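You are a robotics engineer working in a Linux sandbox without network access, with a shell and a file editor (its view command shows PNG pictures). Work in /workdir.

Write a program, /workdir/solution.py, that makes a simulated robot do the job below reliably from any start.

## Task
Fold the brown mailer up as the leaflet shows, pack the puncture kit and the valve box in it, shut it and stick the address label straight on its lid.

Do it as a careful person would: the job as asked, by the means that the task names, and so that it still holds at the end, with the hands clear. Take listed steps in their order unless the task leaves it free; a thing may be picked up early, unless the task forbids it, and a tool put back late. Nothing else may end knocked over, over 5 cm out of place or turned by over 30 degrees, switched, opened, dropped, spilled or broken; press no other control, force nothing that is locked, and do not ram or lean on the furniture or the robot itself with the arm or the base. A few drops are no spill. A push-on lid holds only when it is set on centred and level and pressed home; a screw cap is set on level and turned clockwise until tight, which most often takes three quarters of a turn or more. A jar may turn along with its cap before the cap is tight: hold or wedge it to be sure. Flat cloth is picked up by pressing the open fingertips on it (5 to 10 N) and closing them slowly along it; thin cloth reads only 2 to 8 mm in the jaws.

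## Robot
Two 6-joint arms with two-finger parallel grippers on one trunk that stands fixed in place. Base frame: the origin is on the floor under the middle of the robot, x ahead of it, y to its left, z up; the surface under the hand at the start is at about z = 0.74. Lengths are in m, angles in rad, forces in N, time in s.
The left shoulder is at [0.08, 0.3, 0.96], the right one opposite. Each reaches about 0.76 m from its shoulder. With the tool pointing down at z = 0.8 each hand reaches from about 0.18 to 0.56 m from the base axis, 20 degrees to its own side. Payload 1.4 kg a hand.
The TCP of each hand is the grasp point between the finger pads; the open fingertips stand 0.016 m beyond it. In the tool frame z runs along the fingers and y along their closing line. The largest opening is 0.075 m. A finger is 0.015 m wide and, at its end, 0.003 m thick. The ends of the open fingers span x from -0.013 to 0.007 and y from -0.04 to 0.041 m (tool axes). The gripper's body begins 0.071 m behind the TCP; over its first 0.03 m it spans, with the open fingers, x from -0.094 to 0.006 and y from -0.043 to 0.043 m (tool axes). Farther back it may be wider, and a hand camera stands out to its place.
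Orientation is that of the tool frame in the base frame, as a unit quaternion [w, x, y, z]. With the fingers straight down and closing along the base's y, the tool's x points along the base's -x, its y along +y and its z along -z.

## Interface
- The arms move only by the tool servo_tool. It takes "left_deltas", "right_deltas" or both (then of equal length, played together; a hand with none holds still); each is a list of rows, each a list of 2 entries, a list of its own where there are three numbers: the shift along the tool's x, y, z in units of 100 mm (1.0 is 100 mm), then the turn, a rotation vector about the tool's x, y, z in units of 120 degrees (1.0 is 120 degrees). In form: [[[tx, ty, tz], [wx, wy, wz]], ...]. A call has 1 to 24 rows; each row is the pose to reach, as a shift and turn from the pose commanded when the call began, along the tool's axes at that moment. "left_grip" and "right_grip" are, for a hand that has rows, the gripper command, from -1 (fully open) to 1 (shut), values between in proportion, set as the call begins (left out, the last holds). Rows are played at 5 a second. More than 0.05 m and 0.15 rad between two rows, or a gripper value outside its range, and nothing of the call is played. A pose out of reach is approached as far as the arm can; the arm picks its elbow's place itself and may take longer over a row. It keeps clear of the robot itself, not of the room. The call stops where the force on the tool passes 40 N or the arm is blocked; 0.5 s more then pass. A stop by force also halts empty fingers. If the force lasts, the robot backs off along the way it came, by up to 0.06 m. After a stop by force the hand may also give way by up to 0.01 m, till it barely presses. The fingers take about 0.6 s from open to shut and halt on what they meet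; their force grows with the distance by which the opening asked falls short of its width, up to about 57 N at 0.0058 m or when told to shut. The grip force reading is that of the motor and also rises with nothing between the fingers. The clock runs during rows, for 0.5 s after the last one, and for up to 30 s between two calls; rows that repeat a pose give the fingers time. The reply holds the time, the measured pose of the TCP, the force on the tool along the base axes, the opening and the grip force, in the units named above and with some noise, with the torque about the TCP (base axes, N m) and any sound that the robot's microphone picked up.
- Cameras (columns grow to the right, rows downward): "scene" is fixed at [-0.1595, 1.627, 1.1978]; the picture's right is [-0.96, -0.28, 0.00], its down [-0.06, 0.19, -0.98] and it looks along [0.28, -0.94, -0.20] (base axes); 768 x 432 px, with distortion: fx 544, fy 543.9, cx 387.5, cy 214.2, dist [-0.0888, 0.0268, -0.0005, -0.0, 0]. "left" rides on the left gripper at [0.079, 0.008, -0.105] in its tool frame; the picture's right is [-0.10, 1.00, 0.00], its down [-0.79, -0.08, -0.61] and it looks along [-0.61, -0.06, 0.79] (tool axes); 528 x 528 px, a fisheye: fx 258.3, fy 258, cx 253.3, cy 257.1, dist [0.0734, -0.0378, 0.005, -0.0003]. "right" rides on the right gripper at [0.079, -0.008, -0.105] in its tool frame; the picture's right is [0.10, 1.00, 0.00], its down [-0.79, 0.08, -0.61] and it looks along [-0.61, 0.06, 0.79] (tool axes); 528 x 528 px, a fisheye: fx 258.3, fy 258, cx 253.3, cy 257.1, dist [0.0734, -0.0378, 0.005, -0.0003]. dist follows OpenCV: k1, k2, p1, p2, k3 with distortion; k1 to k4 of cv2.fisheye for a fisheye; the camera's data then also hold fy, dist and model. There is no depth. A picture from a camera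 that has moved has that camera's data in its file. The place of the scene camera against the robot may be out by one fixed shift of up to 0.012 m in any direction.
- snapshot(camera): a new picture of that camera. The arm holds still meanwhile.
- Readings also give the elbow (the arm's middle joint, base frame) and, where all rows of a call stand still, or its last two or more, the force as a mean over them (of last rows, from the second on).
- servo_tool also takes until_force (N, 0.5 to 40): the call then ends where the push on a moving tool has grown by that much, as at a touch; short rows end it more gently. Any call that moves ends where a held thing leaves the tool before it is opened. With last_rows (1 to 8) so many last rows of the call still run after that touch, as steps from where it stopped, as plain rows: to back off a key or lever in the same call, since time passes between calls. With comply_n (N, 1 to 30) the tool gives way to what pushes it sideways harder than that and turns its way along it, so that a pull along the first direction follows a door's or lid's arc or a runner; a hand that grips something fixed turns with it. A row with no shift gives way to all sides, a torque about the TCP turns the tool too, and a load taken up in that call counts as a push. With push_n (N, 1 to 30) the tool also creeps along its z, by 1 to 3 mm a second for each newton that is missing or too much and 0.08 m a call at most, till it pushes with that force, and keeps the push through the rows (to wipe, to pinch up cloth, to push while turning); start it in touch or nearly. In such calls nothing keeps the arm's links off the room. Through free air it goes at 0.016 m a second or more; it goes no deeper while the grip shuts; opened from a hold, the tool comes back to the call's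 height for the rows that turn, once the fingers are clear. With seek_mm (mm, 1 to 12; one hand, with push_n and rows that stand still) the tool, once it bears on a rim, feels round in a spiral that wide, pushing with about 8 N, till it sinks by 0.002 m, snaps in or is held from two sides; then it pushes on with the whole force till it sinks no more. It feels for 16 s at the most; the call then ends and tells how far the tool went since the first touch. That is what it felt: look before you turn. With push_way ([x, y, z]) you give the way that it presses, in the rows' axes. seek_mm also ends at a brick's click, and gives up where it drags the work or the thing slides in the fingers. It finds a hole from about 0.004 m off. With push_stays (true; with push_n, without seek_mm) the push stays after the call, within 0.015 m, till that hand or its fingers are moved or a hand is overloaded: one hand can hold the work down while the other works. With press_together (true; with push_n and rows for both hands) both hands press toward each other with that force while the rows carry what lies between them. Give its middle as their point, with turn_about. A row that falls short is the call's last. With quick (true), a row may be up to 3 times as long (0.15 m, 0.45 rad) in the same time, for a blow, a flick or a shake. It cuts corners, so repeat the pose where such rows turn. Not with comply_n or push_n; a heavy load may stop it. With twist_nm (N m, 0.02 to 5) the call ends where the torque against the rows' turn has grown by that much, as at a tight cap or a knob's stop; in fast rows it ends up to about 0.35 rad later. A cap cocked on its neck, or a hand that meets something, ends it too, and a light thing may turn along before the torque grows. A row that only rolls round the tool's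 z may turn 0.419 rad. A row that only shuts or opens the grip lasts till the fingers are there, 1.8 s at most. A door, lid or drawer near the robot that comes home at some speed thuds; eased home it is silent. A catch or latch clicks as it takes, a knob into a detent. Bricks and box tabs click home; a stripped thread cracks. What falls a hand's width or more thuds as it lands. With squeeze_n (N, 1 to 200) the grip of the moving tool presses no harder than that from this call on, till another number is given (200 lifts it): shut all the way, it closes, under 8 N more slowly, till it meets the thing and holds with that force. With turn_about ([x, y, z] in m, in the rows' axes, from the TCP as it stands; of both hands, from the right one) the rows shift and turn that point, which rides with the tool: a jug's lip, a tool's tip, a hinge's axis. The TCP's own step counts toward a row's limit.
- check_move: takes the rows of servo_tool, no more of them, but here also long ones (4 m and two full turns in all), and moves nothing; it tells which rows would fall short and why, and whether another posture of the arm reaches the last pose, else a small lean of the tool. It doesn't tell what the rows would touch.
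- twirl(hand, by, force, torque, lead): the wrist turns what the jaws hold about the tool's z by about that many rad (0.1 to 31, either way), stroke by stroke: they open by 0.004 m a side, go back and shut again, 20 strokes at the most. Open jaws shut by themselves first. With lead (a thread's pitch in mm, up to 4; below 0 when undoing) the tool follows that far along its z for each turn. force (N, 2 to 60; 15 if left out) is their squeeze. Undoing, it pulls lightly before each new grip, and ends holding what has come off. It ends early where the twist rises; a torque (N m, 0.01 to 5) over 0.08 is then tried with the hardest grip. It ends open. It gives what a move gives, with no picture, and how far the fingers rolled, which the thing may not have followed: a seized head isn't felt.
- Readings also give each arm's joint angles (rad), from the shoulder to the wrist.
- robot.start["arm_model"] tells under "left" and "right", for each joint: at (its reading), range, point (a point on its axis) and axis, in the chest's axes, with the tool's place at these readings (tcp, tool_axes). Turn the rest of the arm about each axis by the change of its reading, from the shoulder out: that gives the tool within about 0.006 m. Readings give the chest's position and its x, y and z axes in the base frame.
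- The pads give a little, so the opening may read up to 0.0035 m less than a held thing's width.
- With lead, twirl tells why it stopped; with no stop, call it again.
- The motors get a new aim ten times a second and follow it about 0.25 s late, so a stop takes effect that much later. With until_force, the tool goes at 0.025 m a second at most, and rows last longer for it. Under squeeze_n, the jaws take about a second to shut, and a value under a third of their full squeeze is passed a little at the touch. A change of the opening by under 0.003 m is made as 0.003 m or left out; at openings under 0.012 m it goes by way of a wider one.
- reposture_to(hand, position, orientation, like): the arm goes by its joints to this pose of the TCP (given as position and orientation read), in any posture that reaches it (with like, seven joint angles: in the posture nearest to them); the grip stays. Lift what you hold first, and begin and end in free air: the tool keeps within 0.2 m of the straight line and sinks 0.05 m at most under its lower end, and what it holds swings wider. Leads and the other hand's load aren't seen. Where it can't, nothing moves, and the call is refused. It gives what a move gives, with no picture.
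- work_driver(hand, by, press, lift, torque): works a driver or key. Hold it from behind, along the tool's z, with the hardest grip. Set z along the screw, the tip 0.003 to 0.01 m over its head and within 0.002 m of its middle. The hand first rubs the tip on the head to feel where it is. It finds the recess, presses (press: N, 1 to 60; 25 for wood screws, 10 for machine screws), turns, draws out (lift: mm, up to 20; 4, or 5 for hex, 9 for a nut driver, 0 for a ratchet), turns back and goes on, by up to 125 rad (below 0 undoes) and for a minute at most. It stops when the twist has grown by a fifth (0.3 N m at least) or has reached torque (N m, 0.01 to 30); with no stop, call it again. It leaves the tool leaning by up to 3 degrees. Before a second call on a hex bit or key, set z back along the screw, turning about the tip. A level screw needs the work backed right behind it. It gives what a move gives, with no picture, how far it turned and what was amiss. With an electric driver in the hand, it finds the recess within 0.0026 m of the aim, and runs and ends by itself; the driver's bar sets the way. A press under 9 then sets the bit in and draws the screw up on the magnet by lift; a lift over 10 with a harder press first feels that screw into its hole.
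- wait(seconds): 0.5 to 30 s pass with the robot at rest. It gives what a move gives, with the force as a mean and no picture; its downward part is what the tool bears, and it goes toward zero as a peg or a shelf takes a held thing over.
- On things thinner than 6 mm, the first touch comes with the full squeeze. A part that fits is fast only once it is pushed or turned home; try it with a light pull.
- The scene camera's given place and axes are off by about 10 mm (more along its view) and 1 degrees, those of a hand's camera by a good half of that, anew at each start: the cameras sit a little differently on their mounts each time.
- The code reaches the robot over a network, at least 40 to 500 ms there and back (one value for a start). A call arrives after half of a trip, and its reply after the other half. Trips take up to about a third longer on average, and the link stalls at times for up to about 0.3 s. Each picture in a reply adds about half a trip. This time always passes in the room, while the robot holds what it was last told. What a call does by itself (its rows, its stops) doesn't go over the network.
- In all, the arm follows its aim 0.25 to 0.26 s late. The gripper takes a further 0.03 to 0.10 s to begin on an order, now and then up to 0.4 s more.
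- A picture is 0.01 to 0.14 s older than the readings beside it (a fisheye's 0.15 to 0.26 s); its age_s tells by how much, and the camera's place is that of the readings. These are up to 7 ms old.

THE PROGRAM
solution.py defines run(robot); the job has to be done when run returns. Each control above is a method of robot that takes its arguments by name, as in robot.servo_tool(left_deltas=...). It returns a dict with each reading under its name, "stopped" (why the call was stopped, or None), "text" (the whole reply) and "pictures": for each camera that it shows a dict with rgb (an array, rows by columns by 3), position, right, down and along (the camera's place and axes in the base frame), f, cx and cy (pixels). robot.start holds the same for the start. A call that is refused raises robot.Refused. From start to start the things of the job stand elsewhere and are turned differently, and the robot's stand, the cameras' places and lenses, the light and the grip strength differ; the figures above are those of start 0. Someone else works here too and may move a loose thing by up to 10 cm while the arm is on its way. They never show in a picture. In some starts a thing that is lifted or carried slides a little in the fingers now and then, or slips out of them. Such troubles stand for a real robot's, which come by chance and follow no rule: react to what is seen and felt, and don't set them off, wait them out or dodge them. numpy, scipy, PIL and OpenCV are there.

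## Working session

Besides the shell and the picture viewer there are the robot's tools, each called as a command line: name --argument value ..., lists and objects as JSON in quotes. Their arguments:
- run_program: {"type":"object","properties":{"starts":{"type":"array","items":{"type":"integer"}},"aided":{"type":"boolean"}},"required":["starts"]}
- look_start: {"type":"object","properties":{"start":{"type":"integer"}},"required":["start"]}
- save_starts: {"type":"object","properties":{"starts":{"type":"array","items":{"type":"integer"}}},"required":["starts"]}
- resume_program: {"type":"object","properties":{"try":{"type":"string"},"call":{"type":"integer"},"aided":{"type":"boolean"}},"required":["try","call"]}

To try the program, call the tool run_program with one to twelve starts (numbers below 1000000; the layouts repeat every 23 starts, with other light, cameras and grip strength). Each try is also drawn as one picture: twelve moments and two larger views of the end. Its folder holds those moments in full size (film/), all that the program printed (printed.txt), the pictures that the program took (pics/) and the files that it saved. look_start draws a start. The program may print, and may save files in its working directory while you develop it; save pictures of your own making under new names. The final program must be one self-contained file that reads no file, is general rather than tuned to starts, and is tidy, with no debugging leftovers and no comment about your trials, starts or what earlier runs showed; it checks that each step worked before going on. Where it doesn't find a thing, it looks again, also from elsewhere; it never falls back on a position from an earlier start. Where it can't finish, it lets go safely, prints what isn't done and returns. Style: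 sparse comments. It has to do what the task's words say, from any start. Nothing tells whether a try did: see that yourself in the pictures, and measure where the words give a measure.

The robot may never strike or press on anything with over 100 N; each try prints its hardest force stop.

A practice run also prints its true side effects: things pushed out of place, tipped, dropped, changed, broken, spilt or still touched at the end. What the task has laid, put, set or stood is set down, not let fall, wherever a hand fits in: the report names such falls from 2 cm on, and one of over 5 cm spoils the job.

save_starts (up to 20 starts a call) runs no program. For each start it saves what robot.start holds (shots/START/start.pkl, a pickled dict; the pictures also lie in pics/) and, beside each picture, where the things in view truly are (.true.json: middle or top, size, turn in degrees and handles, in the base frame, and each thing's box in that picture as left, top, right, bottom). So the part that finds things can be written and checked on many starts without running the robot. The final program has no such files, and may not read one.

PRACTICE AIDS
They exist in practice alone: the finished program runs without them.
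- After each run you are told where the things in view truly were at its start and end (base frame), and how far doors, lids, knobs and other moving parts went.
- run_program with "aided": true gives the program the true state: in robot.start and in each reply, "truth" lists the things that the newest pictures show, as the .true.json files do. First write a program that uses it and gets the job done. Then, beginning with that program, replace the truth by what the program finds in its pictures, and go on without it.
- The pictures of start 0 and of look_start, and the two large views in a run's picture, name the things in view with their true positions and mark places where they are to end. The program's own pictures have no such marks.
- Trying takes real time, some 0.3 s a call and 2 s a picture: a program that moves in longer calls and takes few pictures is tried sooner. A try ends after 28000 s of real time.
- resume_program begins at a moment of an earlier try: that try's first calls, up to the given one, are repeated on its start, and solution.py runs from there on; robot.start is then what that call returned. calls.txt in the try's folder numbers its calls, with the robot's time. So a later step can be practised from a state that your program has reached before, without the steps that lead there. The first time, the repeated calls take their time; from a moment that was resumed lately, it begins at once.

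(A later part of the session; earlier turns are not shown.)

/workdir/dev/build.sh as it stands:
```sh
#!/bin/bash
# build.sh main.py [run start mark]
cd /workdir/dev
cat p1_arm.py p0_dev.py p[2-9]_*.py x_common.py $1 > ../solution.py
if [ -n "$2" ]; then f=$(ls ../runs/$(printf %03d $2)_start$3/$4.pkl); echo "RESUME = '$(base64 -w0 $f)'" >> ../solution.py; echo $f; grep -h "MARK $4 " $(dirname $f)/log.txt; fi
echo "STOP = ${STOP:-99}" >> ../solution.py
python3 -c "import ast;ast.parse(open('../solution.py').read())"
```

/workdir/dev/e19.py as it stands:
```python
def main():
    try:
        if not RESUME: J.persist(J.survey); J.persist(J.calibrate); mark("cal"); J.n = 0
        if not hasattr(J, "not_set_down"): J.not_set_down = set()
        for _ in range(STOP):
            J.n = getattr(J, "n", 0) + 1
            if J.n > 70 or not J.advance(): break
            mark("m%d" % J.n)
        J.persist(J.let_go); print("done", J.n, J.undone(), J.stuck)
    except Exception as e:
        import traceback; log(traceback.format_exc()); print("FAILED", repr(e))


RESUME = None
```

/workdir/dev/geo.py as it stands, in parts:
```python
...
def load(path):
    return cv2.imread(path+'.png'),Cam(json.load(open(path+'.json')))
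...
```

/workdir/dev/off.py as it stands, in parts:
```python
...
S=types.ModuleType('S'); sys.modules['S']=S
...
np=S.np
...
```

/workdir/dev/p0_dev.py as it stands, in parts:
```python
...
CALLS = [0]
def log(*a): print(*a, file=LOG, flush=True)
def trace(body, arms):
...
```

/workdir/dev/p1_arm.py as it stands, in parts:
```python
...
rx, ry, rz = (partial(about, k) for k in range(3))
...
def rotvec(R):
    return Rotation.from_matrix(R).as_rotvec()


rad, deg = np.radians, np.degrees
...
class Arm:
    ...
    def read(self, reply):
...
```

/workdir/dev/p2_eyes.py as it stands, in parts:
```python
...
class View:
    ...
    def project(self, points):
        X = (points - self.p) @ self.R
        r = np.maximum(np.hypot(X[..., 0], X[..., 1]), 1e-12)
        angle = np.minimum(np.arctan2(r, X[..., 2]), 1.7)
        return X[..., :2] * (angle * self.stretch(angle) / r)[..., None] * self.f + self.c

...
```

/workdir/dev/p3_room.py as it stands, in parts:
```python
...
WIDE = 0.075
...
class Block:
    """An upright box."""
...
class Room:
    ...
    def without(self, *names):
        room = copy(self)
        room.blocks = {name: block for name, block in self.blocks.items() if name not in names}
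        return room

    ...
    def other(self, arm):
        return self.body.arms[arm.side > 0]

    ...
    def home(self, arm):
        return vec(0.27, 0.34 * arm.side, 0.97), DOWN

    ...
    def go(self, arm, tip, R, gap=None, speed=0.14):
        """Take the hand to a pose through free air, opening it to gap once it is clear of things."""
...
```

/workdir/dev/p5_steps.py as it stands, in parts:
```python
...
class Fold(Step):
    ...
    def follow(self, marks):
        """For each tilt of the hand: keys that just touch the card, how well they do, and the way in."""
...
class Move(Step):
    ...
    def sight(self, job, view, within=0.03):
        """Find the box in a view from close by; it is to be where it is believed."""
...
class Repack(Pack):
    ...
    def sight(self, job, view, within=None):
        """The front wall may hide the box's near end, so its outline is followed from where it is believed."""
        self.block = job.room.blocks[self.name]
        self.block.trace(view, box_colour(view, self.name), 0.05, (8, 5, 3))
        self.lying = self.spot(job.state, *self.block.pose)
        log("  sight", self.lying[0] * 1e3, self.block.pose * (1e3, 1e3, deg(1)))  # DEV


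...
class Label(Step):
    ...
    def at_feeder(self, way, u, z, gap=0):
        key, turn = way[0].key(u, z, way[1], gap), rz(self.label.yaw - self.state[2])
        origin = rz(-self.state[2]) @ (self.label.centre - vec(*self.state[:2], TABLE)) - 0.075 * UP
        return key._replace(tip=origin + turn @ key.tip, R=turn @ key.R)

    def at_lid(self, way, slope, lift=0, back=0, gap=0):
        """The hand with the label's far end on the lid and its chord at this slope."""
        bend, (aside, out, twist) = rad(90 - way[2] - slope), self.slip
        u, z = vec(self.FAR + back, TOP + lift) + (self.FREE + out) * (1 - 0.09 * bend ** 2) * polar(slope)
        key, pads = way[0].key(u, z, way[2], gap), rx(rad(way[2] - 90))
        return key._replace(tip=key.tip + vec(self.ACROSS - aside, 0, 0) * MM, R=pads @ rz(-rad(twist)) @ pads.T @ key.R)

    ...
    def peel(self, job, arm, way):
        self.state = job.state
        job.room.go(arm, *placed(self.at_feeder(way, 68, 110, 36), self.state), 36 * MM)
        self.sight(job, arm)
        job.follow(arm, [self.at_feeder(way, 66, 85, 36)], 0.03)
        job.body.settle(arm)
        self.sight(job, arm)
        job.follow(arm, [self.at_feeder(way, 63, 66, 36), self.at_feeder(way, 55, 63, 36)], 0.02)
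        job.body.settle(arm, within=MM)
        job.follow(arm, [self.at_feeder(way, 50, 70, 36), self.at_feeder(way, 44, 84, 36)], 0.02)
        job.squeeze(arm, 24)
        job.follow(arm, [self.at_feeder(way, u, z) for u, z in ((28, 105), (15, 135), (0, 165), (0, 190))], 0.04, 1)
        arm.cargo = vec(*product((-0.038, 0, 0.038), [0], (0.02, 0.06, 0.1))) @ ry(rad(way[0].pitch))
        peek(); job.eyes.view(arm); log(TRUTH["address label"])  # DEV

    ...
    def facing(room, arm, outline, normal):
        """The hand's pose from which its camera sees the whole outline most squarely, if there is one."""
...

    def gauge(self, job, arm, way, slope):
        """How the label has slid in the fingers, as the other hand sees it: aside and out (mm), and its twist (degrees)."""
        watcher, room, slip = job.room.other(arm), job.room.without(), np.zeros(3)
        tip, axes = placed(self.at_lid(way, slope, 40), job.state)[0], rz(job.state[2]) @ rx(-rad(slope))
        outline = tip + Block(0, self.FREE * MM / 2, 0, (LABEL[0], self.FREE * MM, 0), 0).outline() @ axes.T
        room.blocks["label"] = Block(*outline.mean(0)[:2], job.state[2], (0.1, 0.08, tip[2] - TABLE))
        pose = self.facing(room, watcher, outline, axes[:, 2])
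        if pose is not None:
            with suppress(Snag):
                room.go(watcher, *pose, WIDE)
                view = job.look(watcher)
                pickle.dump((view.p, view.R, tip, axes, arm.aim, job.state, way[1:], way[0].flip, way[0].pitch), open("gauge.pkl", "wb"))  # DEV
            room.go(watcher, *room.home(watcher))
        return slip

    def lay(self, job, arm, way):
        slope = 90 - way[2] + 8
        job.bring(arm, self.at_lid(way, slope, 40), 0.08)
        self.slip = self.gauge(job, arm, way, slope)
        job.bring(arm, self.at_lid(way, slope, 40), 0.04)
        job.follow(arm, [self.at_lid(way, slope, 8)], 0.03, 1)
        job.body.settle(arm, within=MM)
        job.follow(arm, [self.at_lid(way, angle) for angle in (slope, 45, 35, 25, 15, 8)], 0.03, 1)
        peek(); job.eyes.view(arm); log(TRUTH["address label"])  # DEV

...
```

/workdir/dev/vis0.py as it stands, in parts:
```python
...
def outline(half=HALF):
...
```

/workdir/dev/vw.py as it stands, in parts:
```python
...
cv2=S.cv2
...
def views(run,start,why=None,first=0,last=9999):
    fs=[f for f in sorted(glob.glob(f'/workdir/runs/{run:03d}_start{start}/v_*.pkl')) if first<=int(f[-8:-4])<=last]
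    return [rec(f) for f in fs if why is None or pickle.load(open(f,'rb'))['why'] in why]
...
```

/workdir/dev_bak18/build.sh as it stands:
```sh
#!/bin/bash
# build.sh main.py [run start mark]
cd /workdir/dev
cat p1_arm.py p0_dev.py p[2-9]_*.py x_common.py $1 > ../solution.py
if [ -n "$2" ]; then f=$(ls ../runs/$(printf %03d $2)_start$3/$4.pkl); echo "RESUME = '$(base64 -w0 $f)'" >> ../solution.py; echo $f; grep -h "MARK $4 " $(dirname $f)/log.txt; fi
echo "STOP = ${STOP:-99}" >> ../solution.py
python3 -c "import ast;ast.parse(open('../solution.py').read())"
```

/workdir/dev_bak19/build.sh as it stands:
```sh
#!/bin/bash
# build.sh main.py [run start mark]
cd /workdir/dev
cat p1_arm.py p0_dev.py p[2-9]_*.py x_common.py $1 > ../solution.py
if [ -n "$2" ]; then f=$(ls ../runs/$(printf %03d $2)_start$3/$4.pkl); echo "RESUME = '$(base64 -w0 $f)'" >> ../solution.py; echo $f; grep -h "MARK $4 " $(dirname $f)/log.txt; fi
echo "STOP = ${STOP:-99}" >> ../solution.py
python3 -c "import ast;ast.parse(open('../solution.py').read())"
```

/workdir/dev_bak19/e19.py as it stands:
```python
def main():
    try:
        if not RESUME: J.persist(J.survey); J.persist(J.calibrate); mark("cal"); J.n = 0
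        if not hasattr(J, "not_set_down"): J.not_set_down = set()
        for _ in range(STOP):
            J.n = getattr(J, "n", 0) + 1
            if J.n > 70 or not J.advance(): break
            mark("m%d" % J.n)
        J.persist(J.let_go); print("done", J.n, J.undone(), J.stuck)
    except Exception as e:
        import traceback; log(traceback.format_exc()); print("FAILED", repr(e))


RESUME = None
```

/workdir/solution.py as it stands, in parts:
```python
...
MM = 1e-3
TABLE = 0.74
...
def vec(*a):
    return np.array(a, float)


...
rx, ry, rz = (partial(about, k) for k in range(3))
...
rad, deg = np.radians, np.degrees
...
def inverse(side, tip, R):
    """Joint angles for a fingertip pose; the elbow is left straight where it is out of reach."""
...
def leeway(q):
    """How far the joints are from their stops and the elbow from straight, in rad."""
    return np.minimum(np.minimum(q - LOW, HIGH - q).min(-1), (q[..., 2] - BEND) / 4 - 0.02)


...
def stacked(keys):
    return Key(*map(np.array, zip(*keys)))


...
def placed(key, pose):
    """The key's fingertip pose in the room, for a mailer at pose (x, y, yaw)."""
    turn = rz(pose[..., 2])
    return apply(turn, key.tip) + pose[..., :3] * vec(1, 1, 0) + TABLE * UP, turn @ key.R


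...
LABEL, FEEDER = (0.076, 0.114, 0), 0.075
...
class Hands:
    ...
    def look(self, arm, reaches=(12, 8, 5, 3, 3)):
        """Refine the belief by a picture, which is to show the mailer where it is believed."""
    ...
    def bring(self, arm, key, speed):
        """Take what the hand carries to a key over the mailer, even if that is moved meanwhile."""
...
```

```bash
cd /workdir && ls runs/095_start62 runs/095_start62/pics && cut -c1-260 runs/095_start62/log.txt | head -80
```

```text
runs/095_start62:
calls.txt
film
film.png
gauge.pkl
log.txt
m25.pkl
pics
printed.txt
rec.pkl
s_0756.pkl
solution.py
v_0717.pkl
v_0719.pkl
v_0725.pkl
v_0728.pkl
v_0731.pkl
v_0735.pkl
v_0739.pkl
v_0743.pkl
v_0751.pkl
v_0755.pkl

runs/095_start62/pics:
776_scene.json
776_scene.png
780_right.json
780_right.png
782_right.json
782_right.png
787_scene.json
787_scene.png
788_right.json
788_right.png
791_right.json
791_right.png
794_left.json
794_left.png
798_right.json
798_right.png
801_scene.json
801_scene.png
802_right.json
802_right.png
806_left.json
806_left.png
814_left.json
814_left.png
818_right.json
818_right.png
819_scene.json
819_scene.png
PLAN Label label 24.7 right ['[1, 0, 0]', 30, 45] seat [-2.  5. 58.] (-120, 0, 30)
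   route [0, 1] cost 0.58 tight [107.9 115.3] 
714 l [-202.3  248.1  205.5] e [193.  -55.  -24.5] F [4. 1. 2.] g 74.9/0 w[ -2.  -21.3 -55.7] box=(380, -120, 751, 53, 0)
715 l [-392.9  303.1  230.4] e [ 2.4 -0.   0.4] F [1. 2. 1.] g 74.9/0  
   route [0, 1] cost 0.29 tight [115.3  29.7] 
716 r [ 216.8 -189.4  117.2] e [ 0.  -0.7 -1.8] F [-3.  0.  0.] g 35.6/0  
717 snap right 
  label 1.0 [ 500.8 -397.9  814.5] -61.7486799847291
718 r [ 213.7 -190.1   92.2] e [-1.1 -0.4 -1.3] F [1. 0. 1.] g 35.6/0  
719 snap right 
  label 0.9402985074626866 [ 500.8 -397.5  814. ] -61.628857386743995
720 r [ 219.4 -179.4   70.3] e [ 0.3  0.  -0.7] F [-2. -0.  0.] g 35.6/0  
721 r [ 222.3 -170.9   88.7] e [-1.3 -1.5 -3.3] F [ 2. -1. -2.] g 35.8/1  label=(512, -395, 824, -62, 0)
722 r [ 224.5 -169.9   94.7] e [ 0.9 -0.5  2.7] F [ 0. -1. -0.] g 0.2/51  label=(521, -393, 832, -63, 1)
723 r [ 234.8 -143.4  185. ] e [-0.6  0.1 -4. ] F [-1. -0. -1.] g 0.2/51  label=(524, -389, 888, -63, 66)
724 snap scene 
725 snap right 
{'name': 'address label', 'centre': [0.524, -0.389, 0.888], 'size': [0.076, 0.114, 0.0], 'yaw': -63.0, 'tilt': 66, 'foot_top_z': [0.836, 0.94]}
   route [0, 1] cost 0.30 tight [20.9 45.3] 
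726 r [ 19.    0.2 171.9] e [ 1.  -0.6 -2.6] F [3. 2. 0.] g 0.2/51  label=(438, -132, 878, -38, 55)
727 r [ 17.4   0.1 172.3] e [-0.6 -0.7 -2.3] F [ 2.  1. -0.] g 0.2/51  label=(436, -132, 878, -38, 55)
728 snap right 
  fit 0.98 [296] off [-3.6  0.1] -0.4 {'lid': (89, 91), 'top_r': (90, 83), 'inner_r': (90, 96), 'top_l': (90, 85)}
   route [0, 1] cost 0.64 tight [115.3  35.2] 
729 l [-123.6  260.4  229.8] e [-175.8  225.    -8.1] F [-0.  1. -1.] g 74.9/0 w[-4.7 31.1 55.3] 
730 l [ 52.5  36.  239.2] e [0.3 0.5 1.3] F [-4. -0. -2.] g 74.9/0  label=(436, -131, 878, -38, 55)
731 snap left 
  fit 0.87 [163] off [-3.6  0.1] -0.3 {'lid': (89, 91), 'top_r': (90, 83), 'inner_r': (90, 96), 'top_l': (90, 85), 'inner_l': (90, 94)}
   route [0, 1] cost 0.64 tight [ 35.2 115.3] 
732 l [-143.5  271.8  230.7] e [251.7 -31.6   0.7] F [4. 2. 2.] g 74.9/0 w[  4.1 -26.1 -61.2] label=(435, -131, 878, -38, 55)
733 l [-392.6  303.5  230. ] e [2.6 0.1 0. ] F [2. 0. 1.] g 74.9/0  
   route [0, 1] cost 0.02 tight [45.3 45.3] 
734 r [ 16.6   0.2 172.6] e [-1.4 -0.6 -2. ] F [ 2.  1. -0.] g 0.2/51  
735 snap right 
  fit 0.99 [294] off [-3.7  0. ] -0.3 {'lid': (89, 91), 'top_r': (90, 83), 'inner_r': (90, 96), 'top_l': (90, 85), 'inner_l': (90, 94)}
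736 r [ 17.2   1.  142.5] e [-0.8  0.2  0. ] F [-1.  0.  1.] g 0.2/52  label=(436, -131, 848, -38, 55)
737 r [ 16.8 -31.9  72. ] e [-1.2  1.1  1.2] F [0. 0. 2.] g 0.2/51  label=(426, -144, 809, -38, 2)
738 snap scene 
739 snap right 
{'name': 'address label', 'centre': [0.426, -0.144, 0.809], 'size': [0.076, 0.114, 0.0], 'yaw': -38.0, 'tilt': 2, 'foot_top_z': [0.795, 0.822]}
   route [0, 1] cost 0.59 tight [115.3   5.2] 
740 l [-144.8  256.   143.4] e [-142.8  251.    75.4] F [-2.  1.  1.] g 0.0/40 w[-14.   18.1  68.9] 
741 l [ 0.5  3.8 71.4] e [ 2.5 -1.2  3.4] F [-2.  1.  0.] g 0.0/40  
742 l [-2.6  4.5 68.2] e [-0.6 -0.5  0.2] F [1. 1. 1.] g 0.0/39  
743 snap left 
  fit 0.84 [235] off [-3.7 -0.1] -0.2 {'lid': (89, 91), 'top_r': (90, 83), 'inner_r': (90, 96), 'top_l': (90, 85), 'inner_l': (90, 94)}
744 l [-3.2  4.2 66.8] e [-1.2 -0.8 -1.2] F [-1.  0.  0.] g 0.0/39  
745 l [ 1.9  2.6 63.2] e [ 3.9 -2.4  5.2] F [-0. -0. 12.] g 0.0/40  label=(426, -144, 809, -37, 2)
746 r [ 17.  -32.1  71.9] e [-0.8  0.9  1.1] F [1. 1. 2.] g 16.2/0  mailer=(404, -142, 741, -37, 0) label=(425, -147, 806, -38, 2)
747 r [ 17.7 -77.3  75.8] e [-0.3  0.1 -0.7] F [ 2.  2. -2.] g 16.2/0  label=(423, -149, 797, -38, 2)
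   route [0, 1] cost 0.29 tight [ 22.4 115.3] 
748 r [  16.  -236.9  230.3] e [-0.6  0.4  0.3] F [ 1. -0. -1.] g 16.2/0  
749 l [-14.9  11.2  81.2] e [ 0.1 -1.3 -2.8] F [ 2. -1. -1.] g 0.0/39  
   route [0, 1] cost 0.18 tight [ 21.4 116.6] 
750 l [-45.8   9.4 177.7] e [-0.5  0.5 -1.6] F [-1. -0. -2.] g 0.0/39  
751 snap left 
   route [0, 1] cost 0.52 tight [116.6 115.3] 
752 l [-200.9  249.6  203.5] e [193.7 -54.8 -26.5] F [3. 1. 2.] g 0.0/39 w[ -1.9 -21.  -55.6] 
753 l [-394.   303.2  229.6] e [ 0.6 -1.2 -0.4] F [1. 1. 1.] g 0.0/40  
   route [0, 1] cost 0.31 tight [115.3  62.8] 
754 r [ 94.3   4.7 152.6] e [-0.7 -0.   1.3] F [-3. -3.  0.] g 16.2/0  
755 snap right 
  amiss set() 0.8716814159292036
756 snap scene 
  SEEN 0.87 [ 399.5 -142.7  -36.5] {} off [-4.5 -0.7] 0.5 {'lid': (89, 91), 'top_r': (90, 83), 'inner_r': (90, 96), 'top_l': (90, 85), 'inner_l': (90, 94)} clicks 4
  on lid 1.0 [18.4  7.9] -1.6990339522585824
  on lid 0.7978723404255319 [19.3  4.4] -0.9590273699328836
MARK m25 756
757 r [ 94.2   8.1 151.6] e [-0.4  2.7  0.3] F [-3. -3. -1.] g 36.2/0  
758 r [112.  -19.9 208.9] e [-1.9  0.8  1.3] F [-3. -1. -1.] g 36.2/0  
   route [0, 1] cost 0.29 tight [ 93.  115.3] 
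759 r [  13.9 -234.7  230.1] e [0.5 1.  0.1] F [2. 2. 1.] g 36.2/0  
```

```bash
cd /workdir && python3 -c "
import cv2,numpy as np
d='runs/095_start62/pics/'
ims=[cv2.imread(d+n)[::-1,::-1] for n in ('794_left.png','791_right.png')]
cv2.imwrite('tmp/a.png',cv2.resize(np.hstack(ims),None,fx=1.5,fy=1.5))"
```

```text
(no output)
```

View /workdir/tmp/a.png

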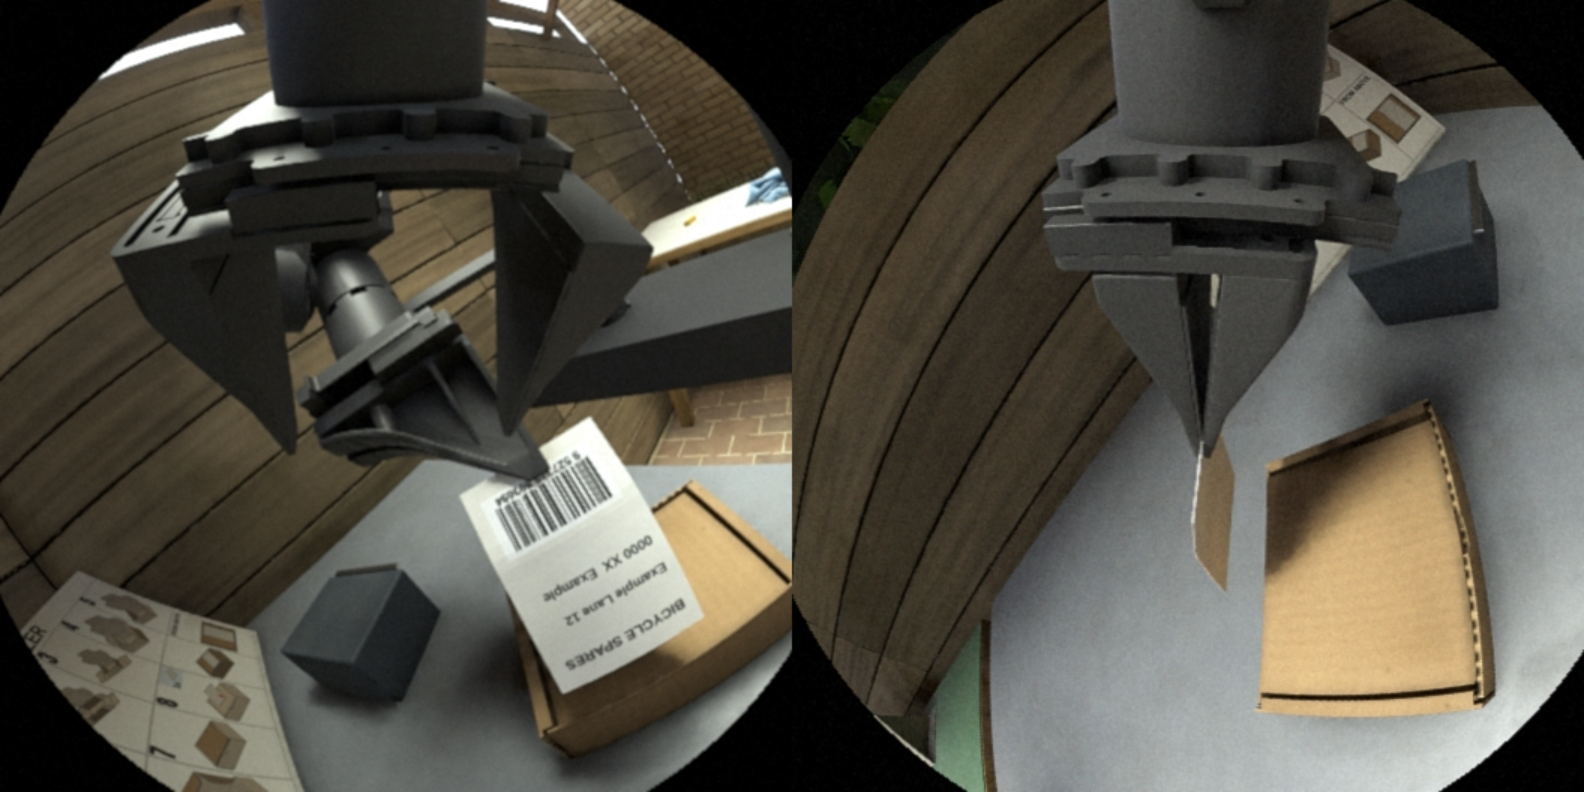

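```bash
cd /workdir && cat > tmp/g1.py <<'E'
exec(open('/workdir/dev/vw.py').read())
from copy import copy
run,start,n=map(int,sys.argv[1:4])
d=f'/workdir/runs/{run:03d}_start{start}'
v=views(run,start,None,n,n)[0]
p,R,tip,axes,aim,state,way,flip,pitch=pickle.load(open(d+'/gauge.pkl','rb'))
print('fit moved cam by',(p-v.p)*1e3, np.degrees(S.rotvec(R@v.R.T)))
v.p,v.R=p,R
v.clear[:]=1
t=copy(v); t.p,t.R=axes.T@(p-tip),axes.T@R
ims=[]
for name,img,least in (('glow',v.glow,0.06),('blue',np.log(v.rgb[...,2]+30),0.06)):
  for tilt in (-6,-3,0,3,6):
    A=axes@S.rx(-S.rad(tilt)); t.p,t.R=A.T@(p-tip),A.T@R
    b=S.Block(0,0.096-0.057,0,S.LABEL,0)
    sh=b.trace(t,img,least,height_sd=0.003,from_y=-0.035)
    print(name,tilt,'%.2f'%sh,(b.centre-[0,0.039,0])*1e3,'%.1f'%np.degrees(b.yaw))
    if tilt==0:
        im=cv2.resize(np.clip(v.rgb[...,::-1],0,255).astype(np.uint8),None,fx=3,fy=3)
        for q in t.project(b.outline()): cv2.circle(im,tuple(np.int32(q*3+1)),2,(0,255,0),-1)
        for q in t.project(S.Block(0,0.039,0,S.LABEL,0).outline()): cv2.circle(im,tuple(np.int32(q*3+1)),2,(0,0,255),-1)
        cv2.circle(im,tuple(np.int32(t.project(np.zeros(3))*3+1)),3,(255,0,0),-1)
        c=np.int32(t.project(b.centre)*3); ims.append(cv2.getRectSubPix(im,(700,700),tuple(map(float,c)))[::-1,::-1])
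cv2.imwrite('/workdir/tmp/a.png',np.hstack(ims))
E
python3 tmp/g1.py 95 62 731
```

```text
fit moved cam by [ 0.1 -0.1 -0.4] [ 0.  -0.  -0.1]
glow -6 1.00 [ 1.3  3.  -0.1] -0.1
glow -3 1.00 [1.4 4.1 1.8] -0.4
glow 0 1.00 [1.4 5.1 4.2] -0.5
glow 3 1.00 [1.4 6.1 6.7] -0.5
glow 6 1.00 [1.3 7.6 8.6] -0.2
blue -6 1.00 [ 1.3  3.1 -0. ] -0.2
blue -3 1.00 [1.3 4.1 2. ] -0.5
blue 0 1.00 [1.3 5.1 4.3] -0.5
blue 3 1.00 [1.3 6.2 6.8] -0.5
blue 6 1.00 [1.2 7.7 8.6] -0.1
```

View /workdir/tmp/a.png

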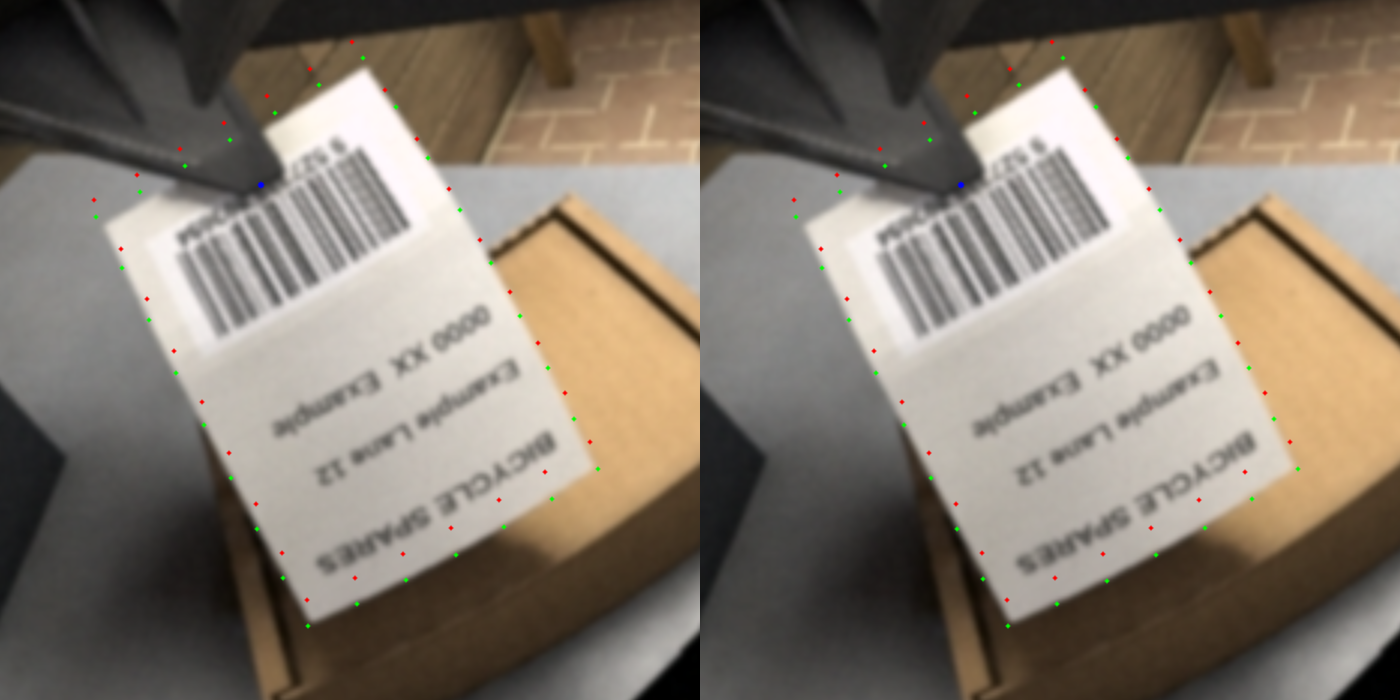

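```bash
cd /workdir && python3 - <<'E'
p='dev/p5_steps.py'; s=open(p).read()
a=s.index("    def gauge(self, job, arm, way, slope):"); b=s.index("        job.follow(arm, [self.at_lid(way, slope, 8)], 0.03, 1)")
s=s[:a]+'''    def slip_in(self, view, tip, axes):
        """How the label has slid from the fingertip, in the plane with these axes: aside and out (mm), and its twist (degrees)."""
        view.p, view.R = (view.p - tip) @ axes, axes.T @ view.R
        unprinted = cv2.morphologyEx(np.log(view.rgb[..., 2] + 30), cv2.MORPH_CLOSE, np.ones((7, 7)))
        middle, best = vec(0, self.FREE * MM - LABEL[1] / 2, 0), (0.7, np.zeros(3))
        for out, twist in product((0, 0.01), rad(vec(0, -10, 10))):
            label = Block(*(rz(twist) @ (middle + (0, out, 0)))[:2], twist, LABEL, 0)
            share = label.trace(view, unprinted, 0.04, (14, 10, 6, 4, 3), 3 * MM, -0.035)
            slip = np.r_[(label.centre @ rz(label.yaw) - middle)[:2] / MM, deg(label.yaw)]
            log("  slip %.2f" % share, slip, label.centre[2] / MM)  # DEV
            if share > best[0] and np.abs(slip).max() < 20:
                best = share, slip
        return best[1]

    def gauge(self, job, arm, way, slope):
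        """Have the other hand look how the label sits in the fingers."""
        watcher, room, axes = job.room.other(arm), job.room.without(), rz(job.state[2]) @ rx(-rad(slope))
        outline = arm.tip + Block(0, self.FREE * MM / 2, 0, (LABEL[0], self.FREE * MM, 0), 0).outline() @ axes.T
        room.blocks["label"] = Block(*outline.mean(0)[:2], job.state[2], (0.1, 0.08, arm.tip[2] - TABLE))
        pose = self.facing(room, watcher, outline, axes[:, 2])
        log("  facing", pose and pose[0])  # DEV
        if pose is not None:
            with suppress(Snag):
                room.go(watcher, *pose, WIDE)
                job.look(watcher)
                view = job.eyes.view(watcher, cargo=True)
                pickle.dump((view.p, view.R, arm.tip, axes, CALLS[0]), open("gauge.pkl", "wb"))  # DEV
                self.slip = self.slip_in(view, arm.tip, axes)
            room.go(watcher, *room.home(watcher))
        keys = stacked([self.at_lid(way, slope, 40), self.at_lid(way, 8)])
        if leeway(inverse(arm.side, *placed(keys, job.state))).min() < 0.02:
            self.slip[2] = 0

    def lay(self, job, arm, way):
        slope = 90 - way[2] + 8
        job.bring(arm, self.at_lid(way, slope, 40), 0.08)
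        self.gauge(job, arm, way, slope)
        job.bring(arm, self.at_lid(way, slope, 40), 0.04)
'''+s[b:]
s=s.replace('''        self.sight(job, arm)
        job.follow(arm, [self.at_feeder(way, 63, 66, 36)''','''        self.sight(job, arm)
        if "INJECT" in globals(): self.label = copy(self.label); self.label.centre = self.label.centre + rz(self.label.yaw) @ vec(*INJECT[:2], 0) * MM; self.label.yaw += rad(INJECT[2])  # DEV
        job.follow(arm, [self.at_feeder(way, 63, 66, 36)''')
open(p,'w').write(s)
E
cd dev && STOP=1 ./build.sh e19.py 85 62 m24 && echo "INJECT = (4, -5, 6)" >> ../solution.py; grep -n "    def go" -A 50 p3_room.py; grep -n "    def clearance" -A 32 p3_room.py
```

```text
../runs/085_start62/m24.pkl
MARK m24 713
239:    def go(self, arm, tip, R, gap=None, speed=0.14):
240-        """Take the hand to a pose through free air, opening it to gap once it is clear of things."""
241-        def roomy(q):
242-            return np.minimum(self.clearance(arm, q, arm.gap), self.clearance(arm, q, gap)) > 0.014
243-
244-        if gap is not None and abs(gap - arm.gap) > 4 * MM and not roomy(inverse(arm.side, *arm.aim)):
245-            way = self.route(arm, self.home(arm), arm.gap)
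246-            self.body.play({arm: list(zip(*forward(arm.side, way[:roomy(way).argmax() + 1])))}, speed)
247-        way = self.route(arm, (tip, R), arm.gap if gap is None else gap)
248-        self.body.play({arm: list(zip(*forward(arm.side, way)))}, speed, None if gap is None else {arm: 1 - 2 * gap / WIDE})
166:    def clearance(self, arm, q, gap):
167-        centres, shapes = balls(arm.side, q, gap), self.eyes.shapes
168-        near = np.min([centres[..., 2] - TABLE] + [card_distance(shape, centres) for shape in shapes], 0) - RADII
169-        room = [near.min(-1), self.free(centres), apart(centres, self.standing(self.other(arm)))]
170-        if arm.cargo is not None:
171-            tip, R = forward(arm.side, q)
172-            points = tip[..., None, :] + arm.cargo @ np.swapaxes(R, -1, -2)
173-            room += [card_distance(shapes[0], points).min(-1)] + [block.distance(points).min(-1) for block in self.blocks.values()]
174-        return np.min(room, 0)
175-
176-    def home(self, arm):
177-        return vec(0.27, 0.34 * arm.side, 0.97), DOWN
178-
179-    def way_out(self, arm, q, gap):
180-        """Joint angles, a short step apart, that lead from a tight place toward free air."""
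181-        first, way = forward(arm.side, q)[0], [q]
182-        for _ in range(14):
183-            tip, R = forward(arm.side, way[-1])
184-            tips = tip + 0.01 * unit(self.chance.normal(size=(150, 3)))
185-            q = inverse(arm.side, tips, Rotation.from_rotvec(self.chance.normal(0, 0.04, (150, 3))).as_matrix() @ R)
186-            way.append(q[np.argmax(np.minimum(self.clearance(arm, q, gap), 0.3 * leeway(q)) + 0.15 * norm(tips - first))])
187-        return way[2::2]
188-
189-    def route(self, arm, goal, gap, margin=0.018, detours=0):
190-        """Joint angles along a short way to the goal that keeps clear; it may be tight only near its ends."""
191-        side, poses = arm.side, [arm.aim, goal, self.home(arm)]
192-        for (tip, R), length in product(poses[:2], (0.03, 0.07, 0.13, 0.22)):
193-            back = unit((foot(side) - tip) * vec(1, 1, 0))
194-            for way in (UP, -R[:, 2], unit(UP + back), unit(UP - self.eyes.shape.R[0][:, 1]), unit(vec(0, side, 0.4)), unit(UP - back)):
195-                poses.append((tip + length * way, R))
196-            poses.append((tip + length * UP + 0.3 * length * back, tool(deg(np.arctan2(-back[1], -back[0])), 25)))
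197-        nodes = np.array([inverse(side, *pose) for pose in poses])
198-        if detours:
```

resume_program --try "085_start62" --call 713 --aided true

```text
start 62: the program ran to its end; ended at 1973 s after 49 calls; force stops 0; side effects: none; picture: runs/096_start62/film.png
truly, at the start (base frame, m): brown mailer middle [0.462, -0.029, 0.741], turned -147.0 degrees; puncture kit middle [0.288, 0.214, 0.748], turned -99.0 degrees; brown mailer inside top [0.464, -0.032, 0.743], turned -147.0 degrees; valve box middle [0.39, 0.232, 0.748], turned 23.0 degrees; address label middle [0.511, -0.396, 0.815], turned -62.0 degrees; brown mailer right inner wall middle [0.318, -0.123, 0.741], turned to 0.0 degrees (shut 90.0, open 0.0); brown mailer right back ear middle [0.421, -0.161, 0.741], turned to 0.0 degrees (shut 90.0, open 0.0); brown mailer right wall top middle [0.344, -0.107, 0.741], turned to 0.0 degrees (shut 90.0, open 0.0); brown mailer right outer wall middle [0.369, -0.09, 0.741], turned to 0.0 degrees (shut 90.0, open 0.0); brown mailer right lid wing middle [0.483, -0.228, 0.741], turned to 0.0 degrees (shut 90.0, open 0.0); brown mailer front wall middle [0.414, 0.045, 0.741], turned to 0.0 degrees (shut 90.0, open 0.0); brown mailer right front ear middle [0.324, -0.014, 0.741], turned to -0.0 degrees (shut 90.0, open 0.0); brown mailer back wall middle [0.511, -0.103, 0.741], turned to -0.0 degrees (shut 90.0, open 0.0); brown mailer lid middle [0.559, -0.176, 0.741], turned to -0.0 degrees (shut 90.0, open 0.0); brown mailer left front ear middle [0.504, 0.103, 0.741], turned to -0.0 degrees (shut 90.0, open 0.0); label feeder middle [0.534, -0.384, 0.777], turned -62.0 degrees
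truly, at the end (base frame, m): brown mailer middle [0.405, -0.142, 0.741], turned -36.0 degrees; brown mailer inside top [0.407, -0.139, 0.743], turned -36.0 degrees; address label middle [0.419, -0.151, 0.796], turned -38.0 degrees; brown mailer front wall middle [0.368, -0.192, 0.769], turned to 89.4 degrees (shut 90.0, open 0.0); brown mailer lid middle [0.405, -0.141, 0.794], turned to 91.2 degrees (shut 90.0, open 0.0); brown mailer right wall top middle [0.469, -0.19, 0.797], turned to 83.3 degrees (shut 90.0, open 0.0); brown mailer left wall top middle [0.34, -0.094, 0.797], turned to 85.1 degrees (shut 90.0, open 0.0); brown mailer right lid wing middle [0.461, -0.184, 0.774], turned to 93.7 degrees (shut 90.0, open 0.0); brown mailer right inner wall middle [0.466, -0.187, 0.77], turned to 95.9 degrees (shut 90.0, open 0.0); brown mailer left lid wing middle [0.349, -0.101, 0.774], turned to 99.2 degrees (shut 90.0, open 0.0); brown mailer right outer wall middle [0.472, -0.192, 0.769], turned to 89.5 degrees (shut 90.0, open 0.0); brown mailer left inner wall middle [0.343, -0.097, 0.77], turned to 94.1 degrees (shut 90.0, open 0.0); brown mailer left outer wall middle [0.338, -0.092, 0.769], turned to 89.5 degrees (shut 90.0, open 0.0); label feeder middle [0.534, -0.384, 0.777], turned -62.0 degrees; brown mailer left back ear middle [0.36, -0.067, 0.767], turned to 89.5 degrees (shut 90.0, open 0.0); brown mailer back wall middle [0.441, -0.093, 0.769], turned to 91.0 degrees (shut 90.0, open 0.0)
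truly, parts that move: brown mailer right inner wall turns from 90 (shut) to 0 (open) degrees: 0 at the start, 0 to 95.9 on the way, 95.9 at the end; brown mailer right back ear turns from 90 (shut) to 0 (open) degrees: 0 at the start, 0 to 0 on the way, 0 at the end; brown mailer right wall top turns from 90 (shut) to 0 (open) degrees: 0 at the start, 0 to 83.3 on the way, 83.3 at the end; brown mailer right outer wall turns from 90 (shut) to 0 (open) degrees: 0 at the start, 0 to 89.5 on the way, 89.5 at the end; brown mailer right lid wing turns from 90 (shut) to 0 (open) degrees: 0 at the start, 0 to 93.7 on the way, 93.7 at the end; brown mailer front wall turns from 90 (shut) to 0 (open) degrees: 0 at the start, 0 to 89.4 on the way, 89.4 at the end; brown mailer right front ear turns from 90 (shut) to 0 (open) degrees: -0 at the start, -0 to 89.5 on the way, 89.5 at the end; brown mailer back wall turns from 90 (shut) to 0 (open) degrees: -0 at the start, -0 to 91.1 on the way, 91 at the end
done 25 ["the label isn't stuck on straight"] [16.6  1.6 -0. ]
```

```bash
cd /workdir; grep -E "slip|facing|on lid|label=" runs/096_start62/log.txt | cut -c1-200
```

```text
723 r [ 226.5 -176.7   89.3] e [-1.4 -0.  -2.8] F [-1. -1. -1.] g 35.6/0  label=(512, -395, 824, -62, 0)
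724 r [ 228.7 -175.1   93.6] e [0.8 1.6 1.5] F [ 1. -0. -1.] g 0.2/51  label=(517, -391, 832, -58, 2)
725 r [ 236.  -150.2  186.1] e [-0.8 -0.5 -3.1] F [-0. -0. -1.] g 0.2/52  label=(517, -389, 890, -58, 66)
728 r [ 17.4   0.  172.7] e [-0.6 -0.8 -1.8] F [ 2. -0.  0.] g 0.2/51  label=(432, -129, 879, -40, 55)
  facing [ 0.4 -0.1  1. ]
731 l [ 24.4  31.5 242.3] e [-0.2 -0.   0.4] F [-2.  0.  0.] g 74.9/0  label=(431, -128, 879, -40, 55)
  slip 1.00 [-4.6  2.9 -2.6] 4.770622818207159
  slip 1.00 [-4.6  2.9 -2.6] 4.769580865993938
  slip 1.00 [-4.6  2.9 -2.6] 4.772274199242633
  slip 1.00 [-4.6  2.9 -2.6] 4.765488315332939
  slip 1.00 [-4.6  2.9 -2.6] 4.764056687175688
  slip 1.00 [-4.6  2.9 -2.6] 4.767751659791698
736 r [ 22.7  -1.3 174.5] e [ 0.1 -0.4 -2.3] F [-2. -1.  0.] g 0.2/51  label=(433, -132, 881, -38, 55)
738 r [ 21.   -2.5 143. ] e [-1.6 -1.6 -1.8] F [ 1. -0.  1.] g 0.2/51  label=(431, -133, 849, -38, 55)
739 r [ 22.8  -1.  143.3] e [ 0.2 -0.1 -1.6] F [-1. -0. -0.] g 0.2/51  label=(434, -132, 849, -38, 55)
741 r [ 21.8 -35.2  71.1] e [-0.8  0.5 -0.1] F [-0.  1.  2.] g 0.2/51  label=(422, -145, 809, -38, 2)
744 l [-144.   255.5  142.4] e [-142.   250.5   74.4] F [-4. -0. -0.] g 0.0/40 w[-13.7  18.   68.9] mailer=(405, -141, 742, -36, 0) label=(422, -146, 809, -38, 2)
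745 l [-1.   5.3 70. ] e [1.  0.3 2. ] F [-3.  2.  0.] g 0.0/39  mailer=(405, -141, 741, -36, 0) label=(423, -146, 809, -38, 2)
749 r [ 22.5 -35.5  70.9] e [ 0.2  0.2 -0.3] F [ 0. -0.  2.] g 16.3/0  mailer=(405, -142, 741, -36, 0) label=(421, -148, 806, -38, 2) lid=91
750 r [ 22.9 -79.7  75.6] e [ 0.3  0.4 -1.3] F [ 1.  1. -2.] g 16.2/0  label=(419, -151, 797, -38, 2)
752 l [-13.2  10.6  83.3] e [ 1.8 -1.9 -0.7] F [ 2. -1. -1.] g 0.0/39  label=(419, -151, 796, -38, 2)
  on lid 0.9574468085106383 [16.1  2.9] -2.1993898770389313
  on lid 0.925531914893617 [17.2  0.2] -1.2316167902146085
```

```bash
cd /workdir/dev && STOP=2 ./build.sh e19.py 85 62 m24 && printf "INJECT = (-6, -3, -14)\nLabel.FREE = 85\n" >> ../solution.py
```

```text
../runs/085_start62/m24.pkl
MARK m24 713
```

resume_program --try "085_start62" --call 713 --aided true

```text
start 62: the program ran to its end; ended at 2046 s after 74 calls; force stops 0; side effects: none; picture: runs/097_start62/film.png
truly, at the start (base frame, m): brown mailer middle [0.462, -0.029, 0.741], turned -147.0 degrees; puncture kit middle [0.288, 0.214, 0.748], turned -99.0 degrees; brown mailer inside top [0.464, -0.032, 0.743], turned -147.0 degrees; valve box middle [0.39, 0.232, 0.748], turned 23.0 degrees; address label middle [0.511, -0.396, 0.815], turned -62.0 degrees; brown mailer right inner wall middle [0.318, -0.123, 0.741], turned to 0.0 degrees (shut 90.0, open 0.0); brown mailer right back ear middle [0.421, -0.161, 0.741], turned to 0.0 degrees (shut 90.0, open 0.0); brown mailer right wall top middle [0.344, -0.107, 0.741], turned to 0.0 degrees (shut 90.0, open 0.0); brown mailer right outer wall middle [0.369, -0.09, 0.741], turned to 0.0 degrees (shut 90.0, open 0.0); brown mailer right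 lid wing middle [0.483, -0.228, 0.741], turned to 0.0 degrees (shut 90.0, open 0.0); brown mailer front wall middle [0.414, 0.045, 0.741], turned to 0.0 degrees (shut 90.0, open 0.0); brown mailer right front ear middle [0.324, -0.014, 0.741], turned to -0.0 degrees (shut 90.0, open 0.0); brown mailer back wall middle [0.511, -0.103, 0.741], turned to -0.0 degrees (shut 90.0, open 0.0); brown mailer lid middle [0.559, -0.176, 0.741], turned to -0.0 degrees (shut 90.0, open 0.0); brown mailer left front ear middle [0.504, 0.103, 0.741], turned to -0.0 degrees (shut 90.0, open 0.0); label feeder middle [0.534, -0.384, 0.777], turned -62.0 degrees
truly, at the end (base frame, m): brown mailer middle [0.406, -0.14, 0.741], turned -37.0 degrees; address label middle [0.432, -0.137, 0.797], turned -37.0 degrees; brown mailer front wall middle [0.369, -0.19, 0.769], turned to 89.4 degrees (shut 90.0, open 0.0); brown mailer tuck flap middle [0.371, -0.187, 0.768], turned to 88.2 degrees (shut 90.0, open 0.0); brown mailer lid middle [0.406, -0.139, 0.794], turned to 91.3 degrees (shut 90.0, open 0.0); brown mailer right wall top middle [0.47, -0.188, 0.797], turned to 83.3 degrees (shut 90.0, open 0.0); brown mailer left wall top middle [0.341, -0.092, 0.797], turned to 85.1 degrees (shut 90.0, open 0.0); brown mailer right inner wall middle [0.467, -0.185, 0.77], turned to 95.9 degrees (shut 90.0, open 0.0); brown mailer right outer wall middle [0.473, -0.19, 0.769], turned to 89.5 degrees (shut 90.0, open 0.0); brown mailer left lid wing middle [0.35, -0.099, 0.774], turned to 99.2 degrees (shut 90.0, open 0.0); brown mailer left inner wall middle [0.344, -0.094, 0.77], turned to 94.1 degrees (shut 90.0, open 0.0); brown mailer left outer wall middle [0.339, -0.09, 0.769],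 turned to 89.5 degrees (shut 90.0, open 0.0); label feeder middle [0.534, -0.384, 0.777], turned -62.0 degrees; brown mailer left back ear middle [0.361, -0.065, 0.767], turned to 89.5 degrees (shut 90.0, open 0.0); brown mailer back wall middle [0.442, -0.091, 0.769], turned to 90.9 degrees (shut 90.0, open 0.0)
truly, parts that move: brown mailer right inner wall turns from 90 (shut) to 0 (open) degrees: 0 at the start, 0 to 95.9 on the way, 95.9 at the end; brown mailer right back ear turns from 90 (shut) to 0 (open) degrees: 0 at the start, 0 to 0 on the way, 0 at the end; brown mailer right wall top turns from 90 (shut) to 0 (open) degrees: 0 at the start, 0 to 83.3 on the way, 83.3 at the end; brown mailer right outer wall turns from 90 (shut) to 0 (open) degrees: 0 at the start, 0 to 89.5 on the way, 89.5 at the end; brown mailer right lid wing turns from 90 (shut) to 0 (open) degrees: 0 at the start, 0 to 93.7 on the way, 93.7 at the end; brown mailer front wall turns from 90 (shut) to 0 (open) degrees: 0 at the start, 0 to 89.4 on the way, 89.4 at the end; brown mailer right front ear turns from 90 (shut) to 0 (open) degrees: -0 at the start, -0 to 89.5 on the way, 89.5 at the end; brown mailer back wall turns from 90 (shut) to 0 (open) degrees: -0 at the start, -0 to 90.9 on the way, 90.9 at the end
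done 26 [] [18.3 17.  -0. ]
```

```bash
cd /workdir; grep -E "slip|facing|on lid|label=|SNAG|!!" runs/097_start62/log.txt | cut -c1-200
```

```text
723 r [ 209.2 -167.6   90.6] e [-2.  -1.5 -1.4] F [ 0. -1. -0.] g 35.8/0  label=(513, -396, 825, -62, 0)
724 r [ 212.9 -164.2   95.8] e [1.7 1.9 3.9] F [-0. -1. -1.] g 0.2/51  label=(522, -398, 834, -72, 6)
725 r [ 228.1 -144.5  187.7] e [-0.8 -0.7 -1.3] F [-0. -0. -1.] g 0.2/52  label=(521, -397, 890, -72, 66)
727 snap right label=(521, -397, 891, -72, 66)
728 r [ 17.9   5.9 165.1] e [-0.1 -1.5 -0.7] F [ 2. -0.  0.] g 0.2/51  label=(446, -132, 871, -33, 55)
  facing [ 0.4 -0.1  1. ]
731 l [-14.2  17.3 239.6] e [1.9 0.3 2.2] F [-6.  1. -2.] g 74.9/0  label=(446, -131, 871, -33, 55)
  slip 0.96 [14.3 -4.1  6.7] 6.085744443086085
  slip 0.96 [14.3 -4.2  6.7] 6.135621258162804
  slip 0.24 [-7.5 -1.6  6.6] -0.03363832199912753
  slip 0.94 [15.2 11.6  7.8] 6.257086411605755
  slip 0.76 [15.5 21.4  7.9] 6.094859713295014
  slip 0.19 [-7.1 17.8  6.8] 0.6269486332297958
734 l [-186.9  259.2  237.6] e [208.2 -44.1   7.6] F [4. 1. 1.] g 74.9/0 w[ -2.2 -21.4 -56. ] label=(446, -131, 871, -32, 55)
735 l [-394.6  301.6  229.9] e [ 0.5 -1.7 -0.1] F [2. 0. 1.] g 74.9/0  label=(445, -131, 871, -32, 55)
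736 r [  3.4   9.  162.7] e [-0.3 -0.9  0.3] F [2. 1. 0.] g 0.2/51  label=(439, -124, 869, -37, 55)
738 r [  2.4   8.2 130. ] e [-1.2 -1.7 -0.5] F [ 0. -1.  2.] g 0.2/51  label=(438, -124, 836, -37, 56)
739 r [  2.8  10.9 129.7] e [-0.9  1.  -0.7] F [ 2.  0. -1.] g 0.2/51  label=(440, -122, 835, -37, 55)
740 r [  5.   10.1 130.4] e [ 1.3  0.2 -0. ] F [ 0.  2. -1.] g 0.2/51  label=(441, -123, 836, -37, 55)
741 r [  4.5 -16.9  71.7] e [0.8 1.7 2.9] F [0. 1. 2.] g 0.2/51  mailer=(405, -140, 741, -37, 0) label=(435, -133, 809, -37, 2) lid=92
750 r [  4.5 -17.6  69.3] e [0.9 1.2 0.5] F [-1.  1.  1.] g 16.2/0  mailer=(406, -140, 741, -37, 0) label=(433, -135, 805, -37, 2) lid=91
751 r [  4.6 -63.2  73.7] e [ 1.  -0.3 -0.8] F [ 1.  1. -2.] g 16.2/0  label=(431, -137, 798, -37, 2)
752 r [  16.4 -238.1  230.7] e [-0.6 -0.3  0.7] F [-1.  0. -2.] g 16.2/0  label=(431, -137, 797, -37, 2)
753 l [-14.   26.   81.5] e [ 1.  -1.5 -2.5] F [ 2. -1. -0.] g 0.0/40  label=(432, -137, 797, -37, 2)
  on lid 0.9863013698630136 [17.5 17.7] -1.4707384142663145
  on lid 0.7553191489361702 [19.  16.3] -0.4510663689416473
```

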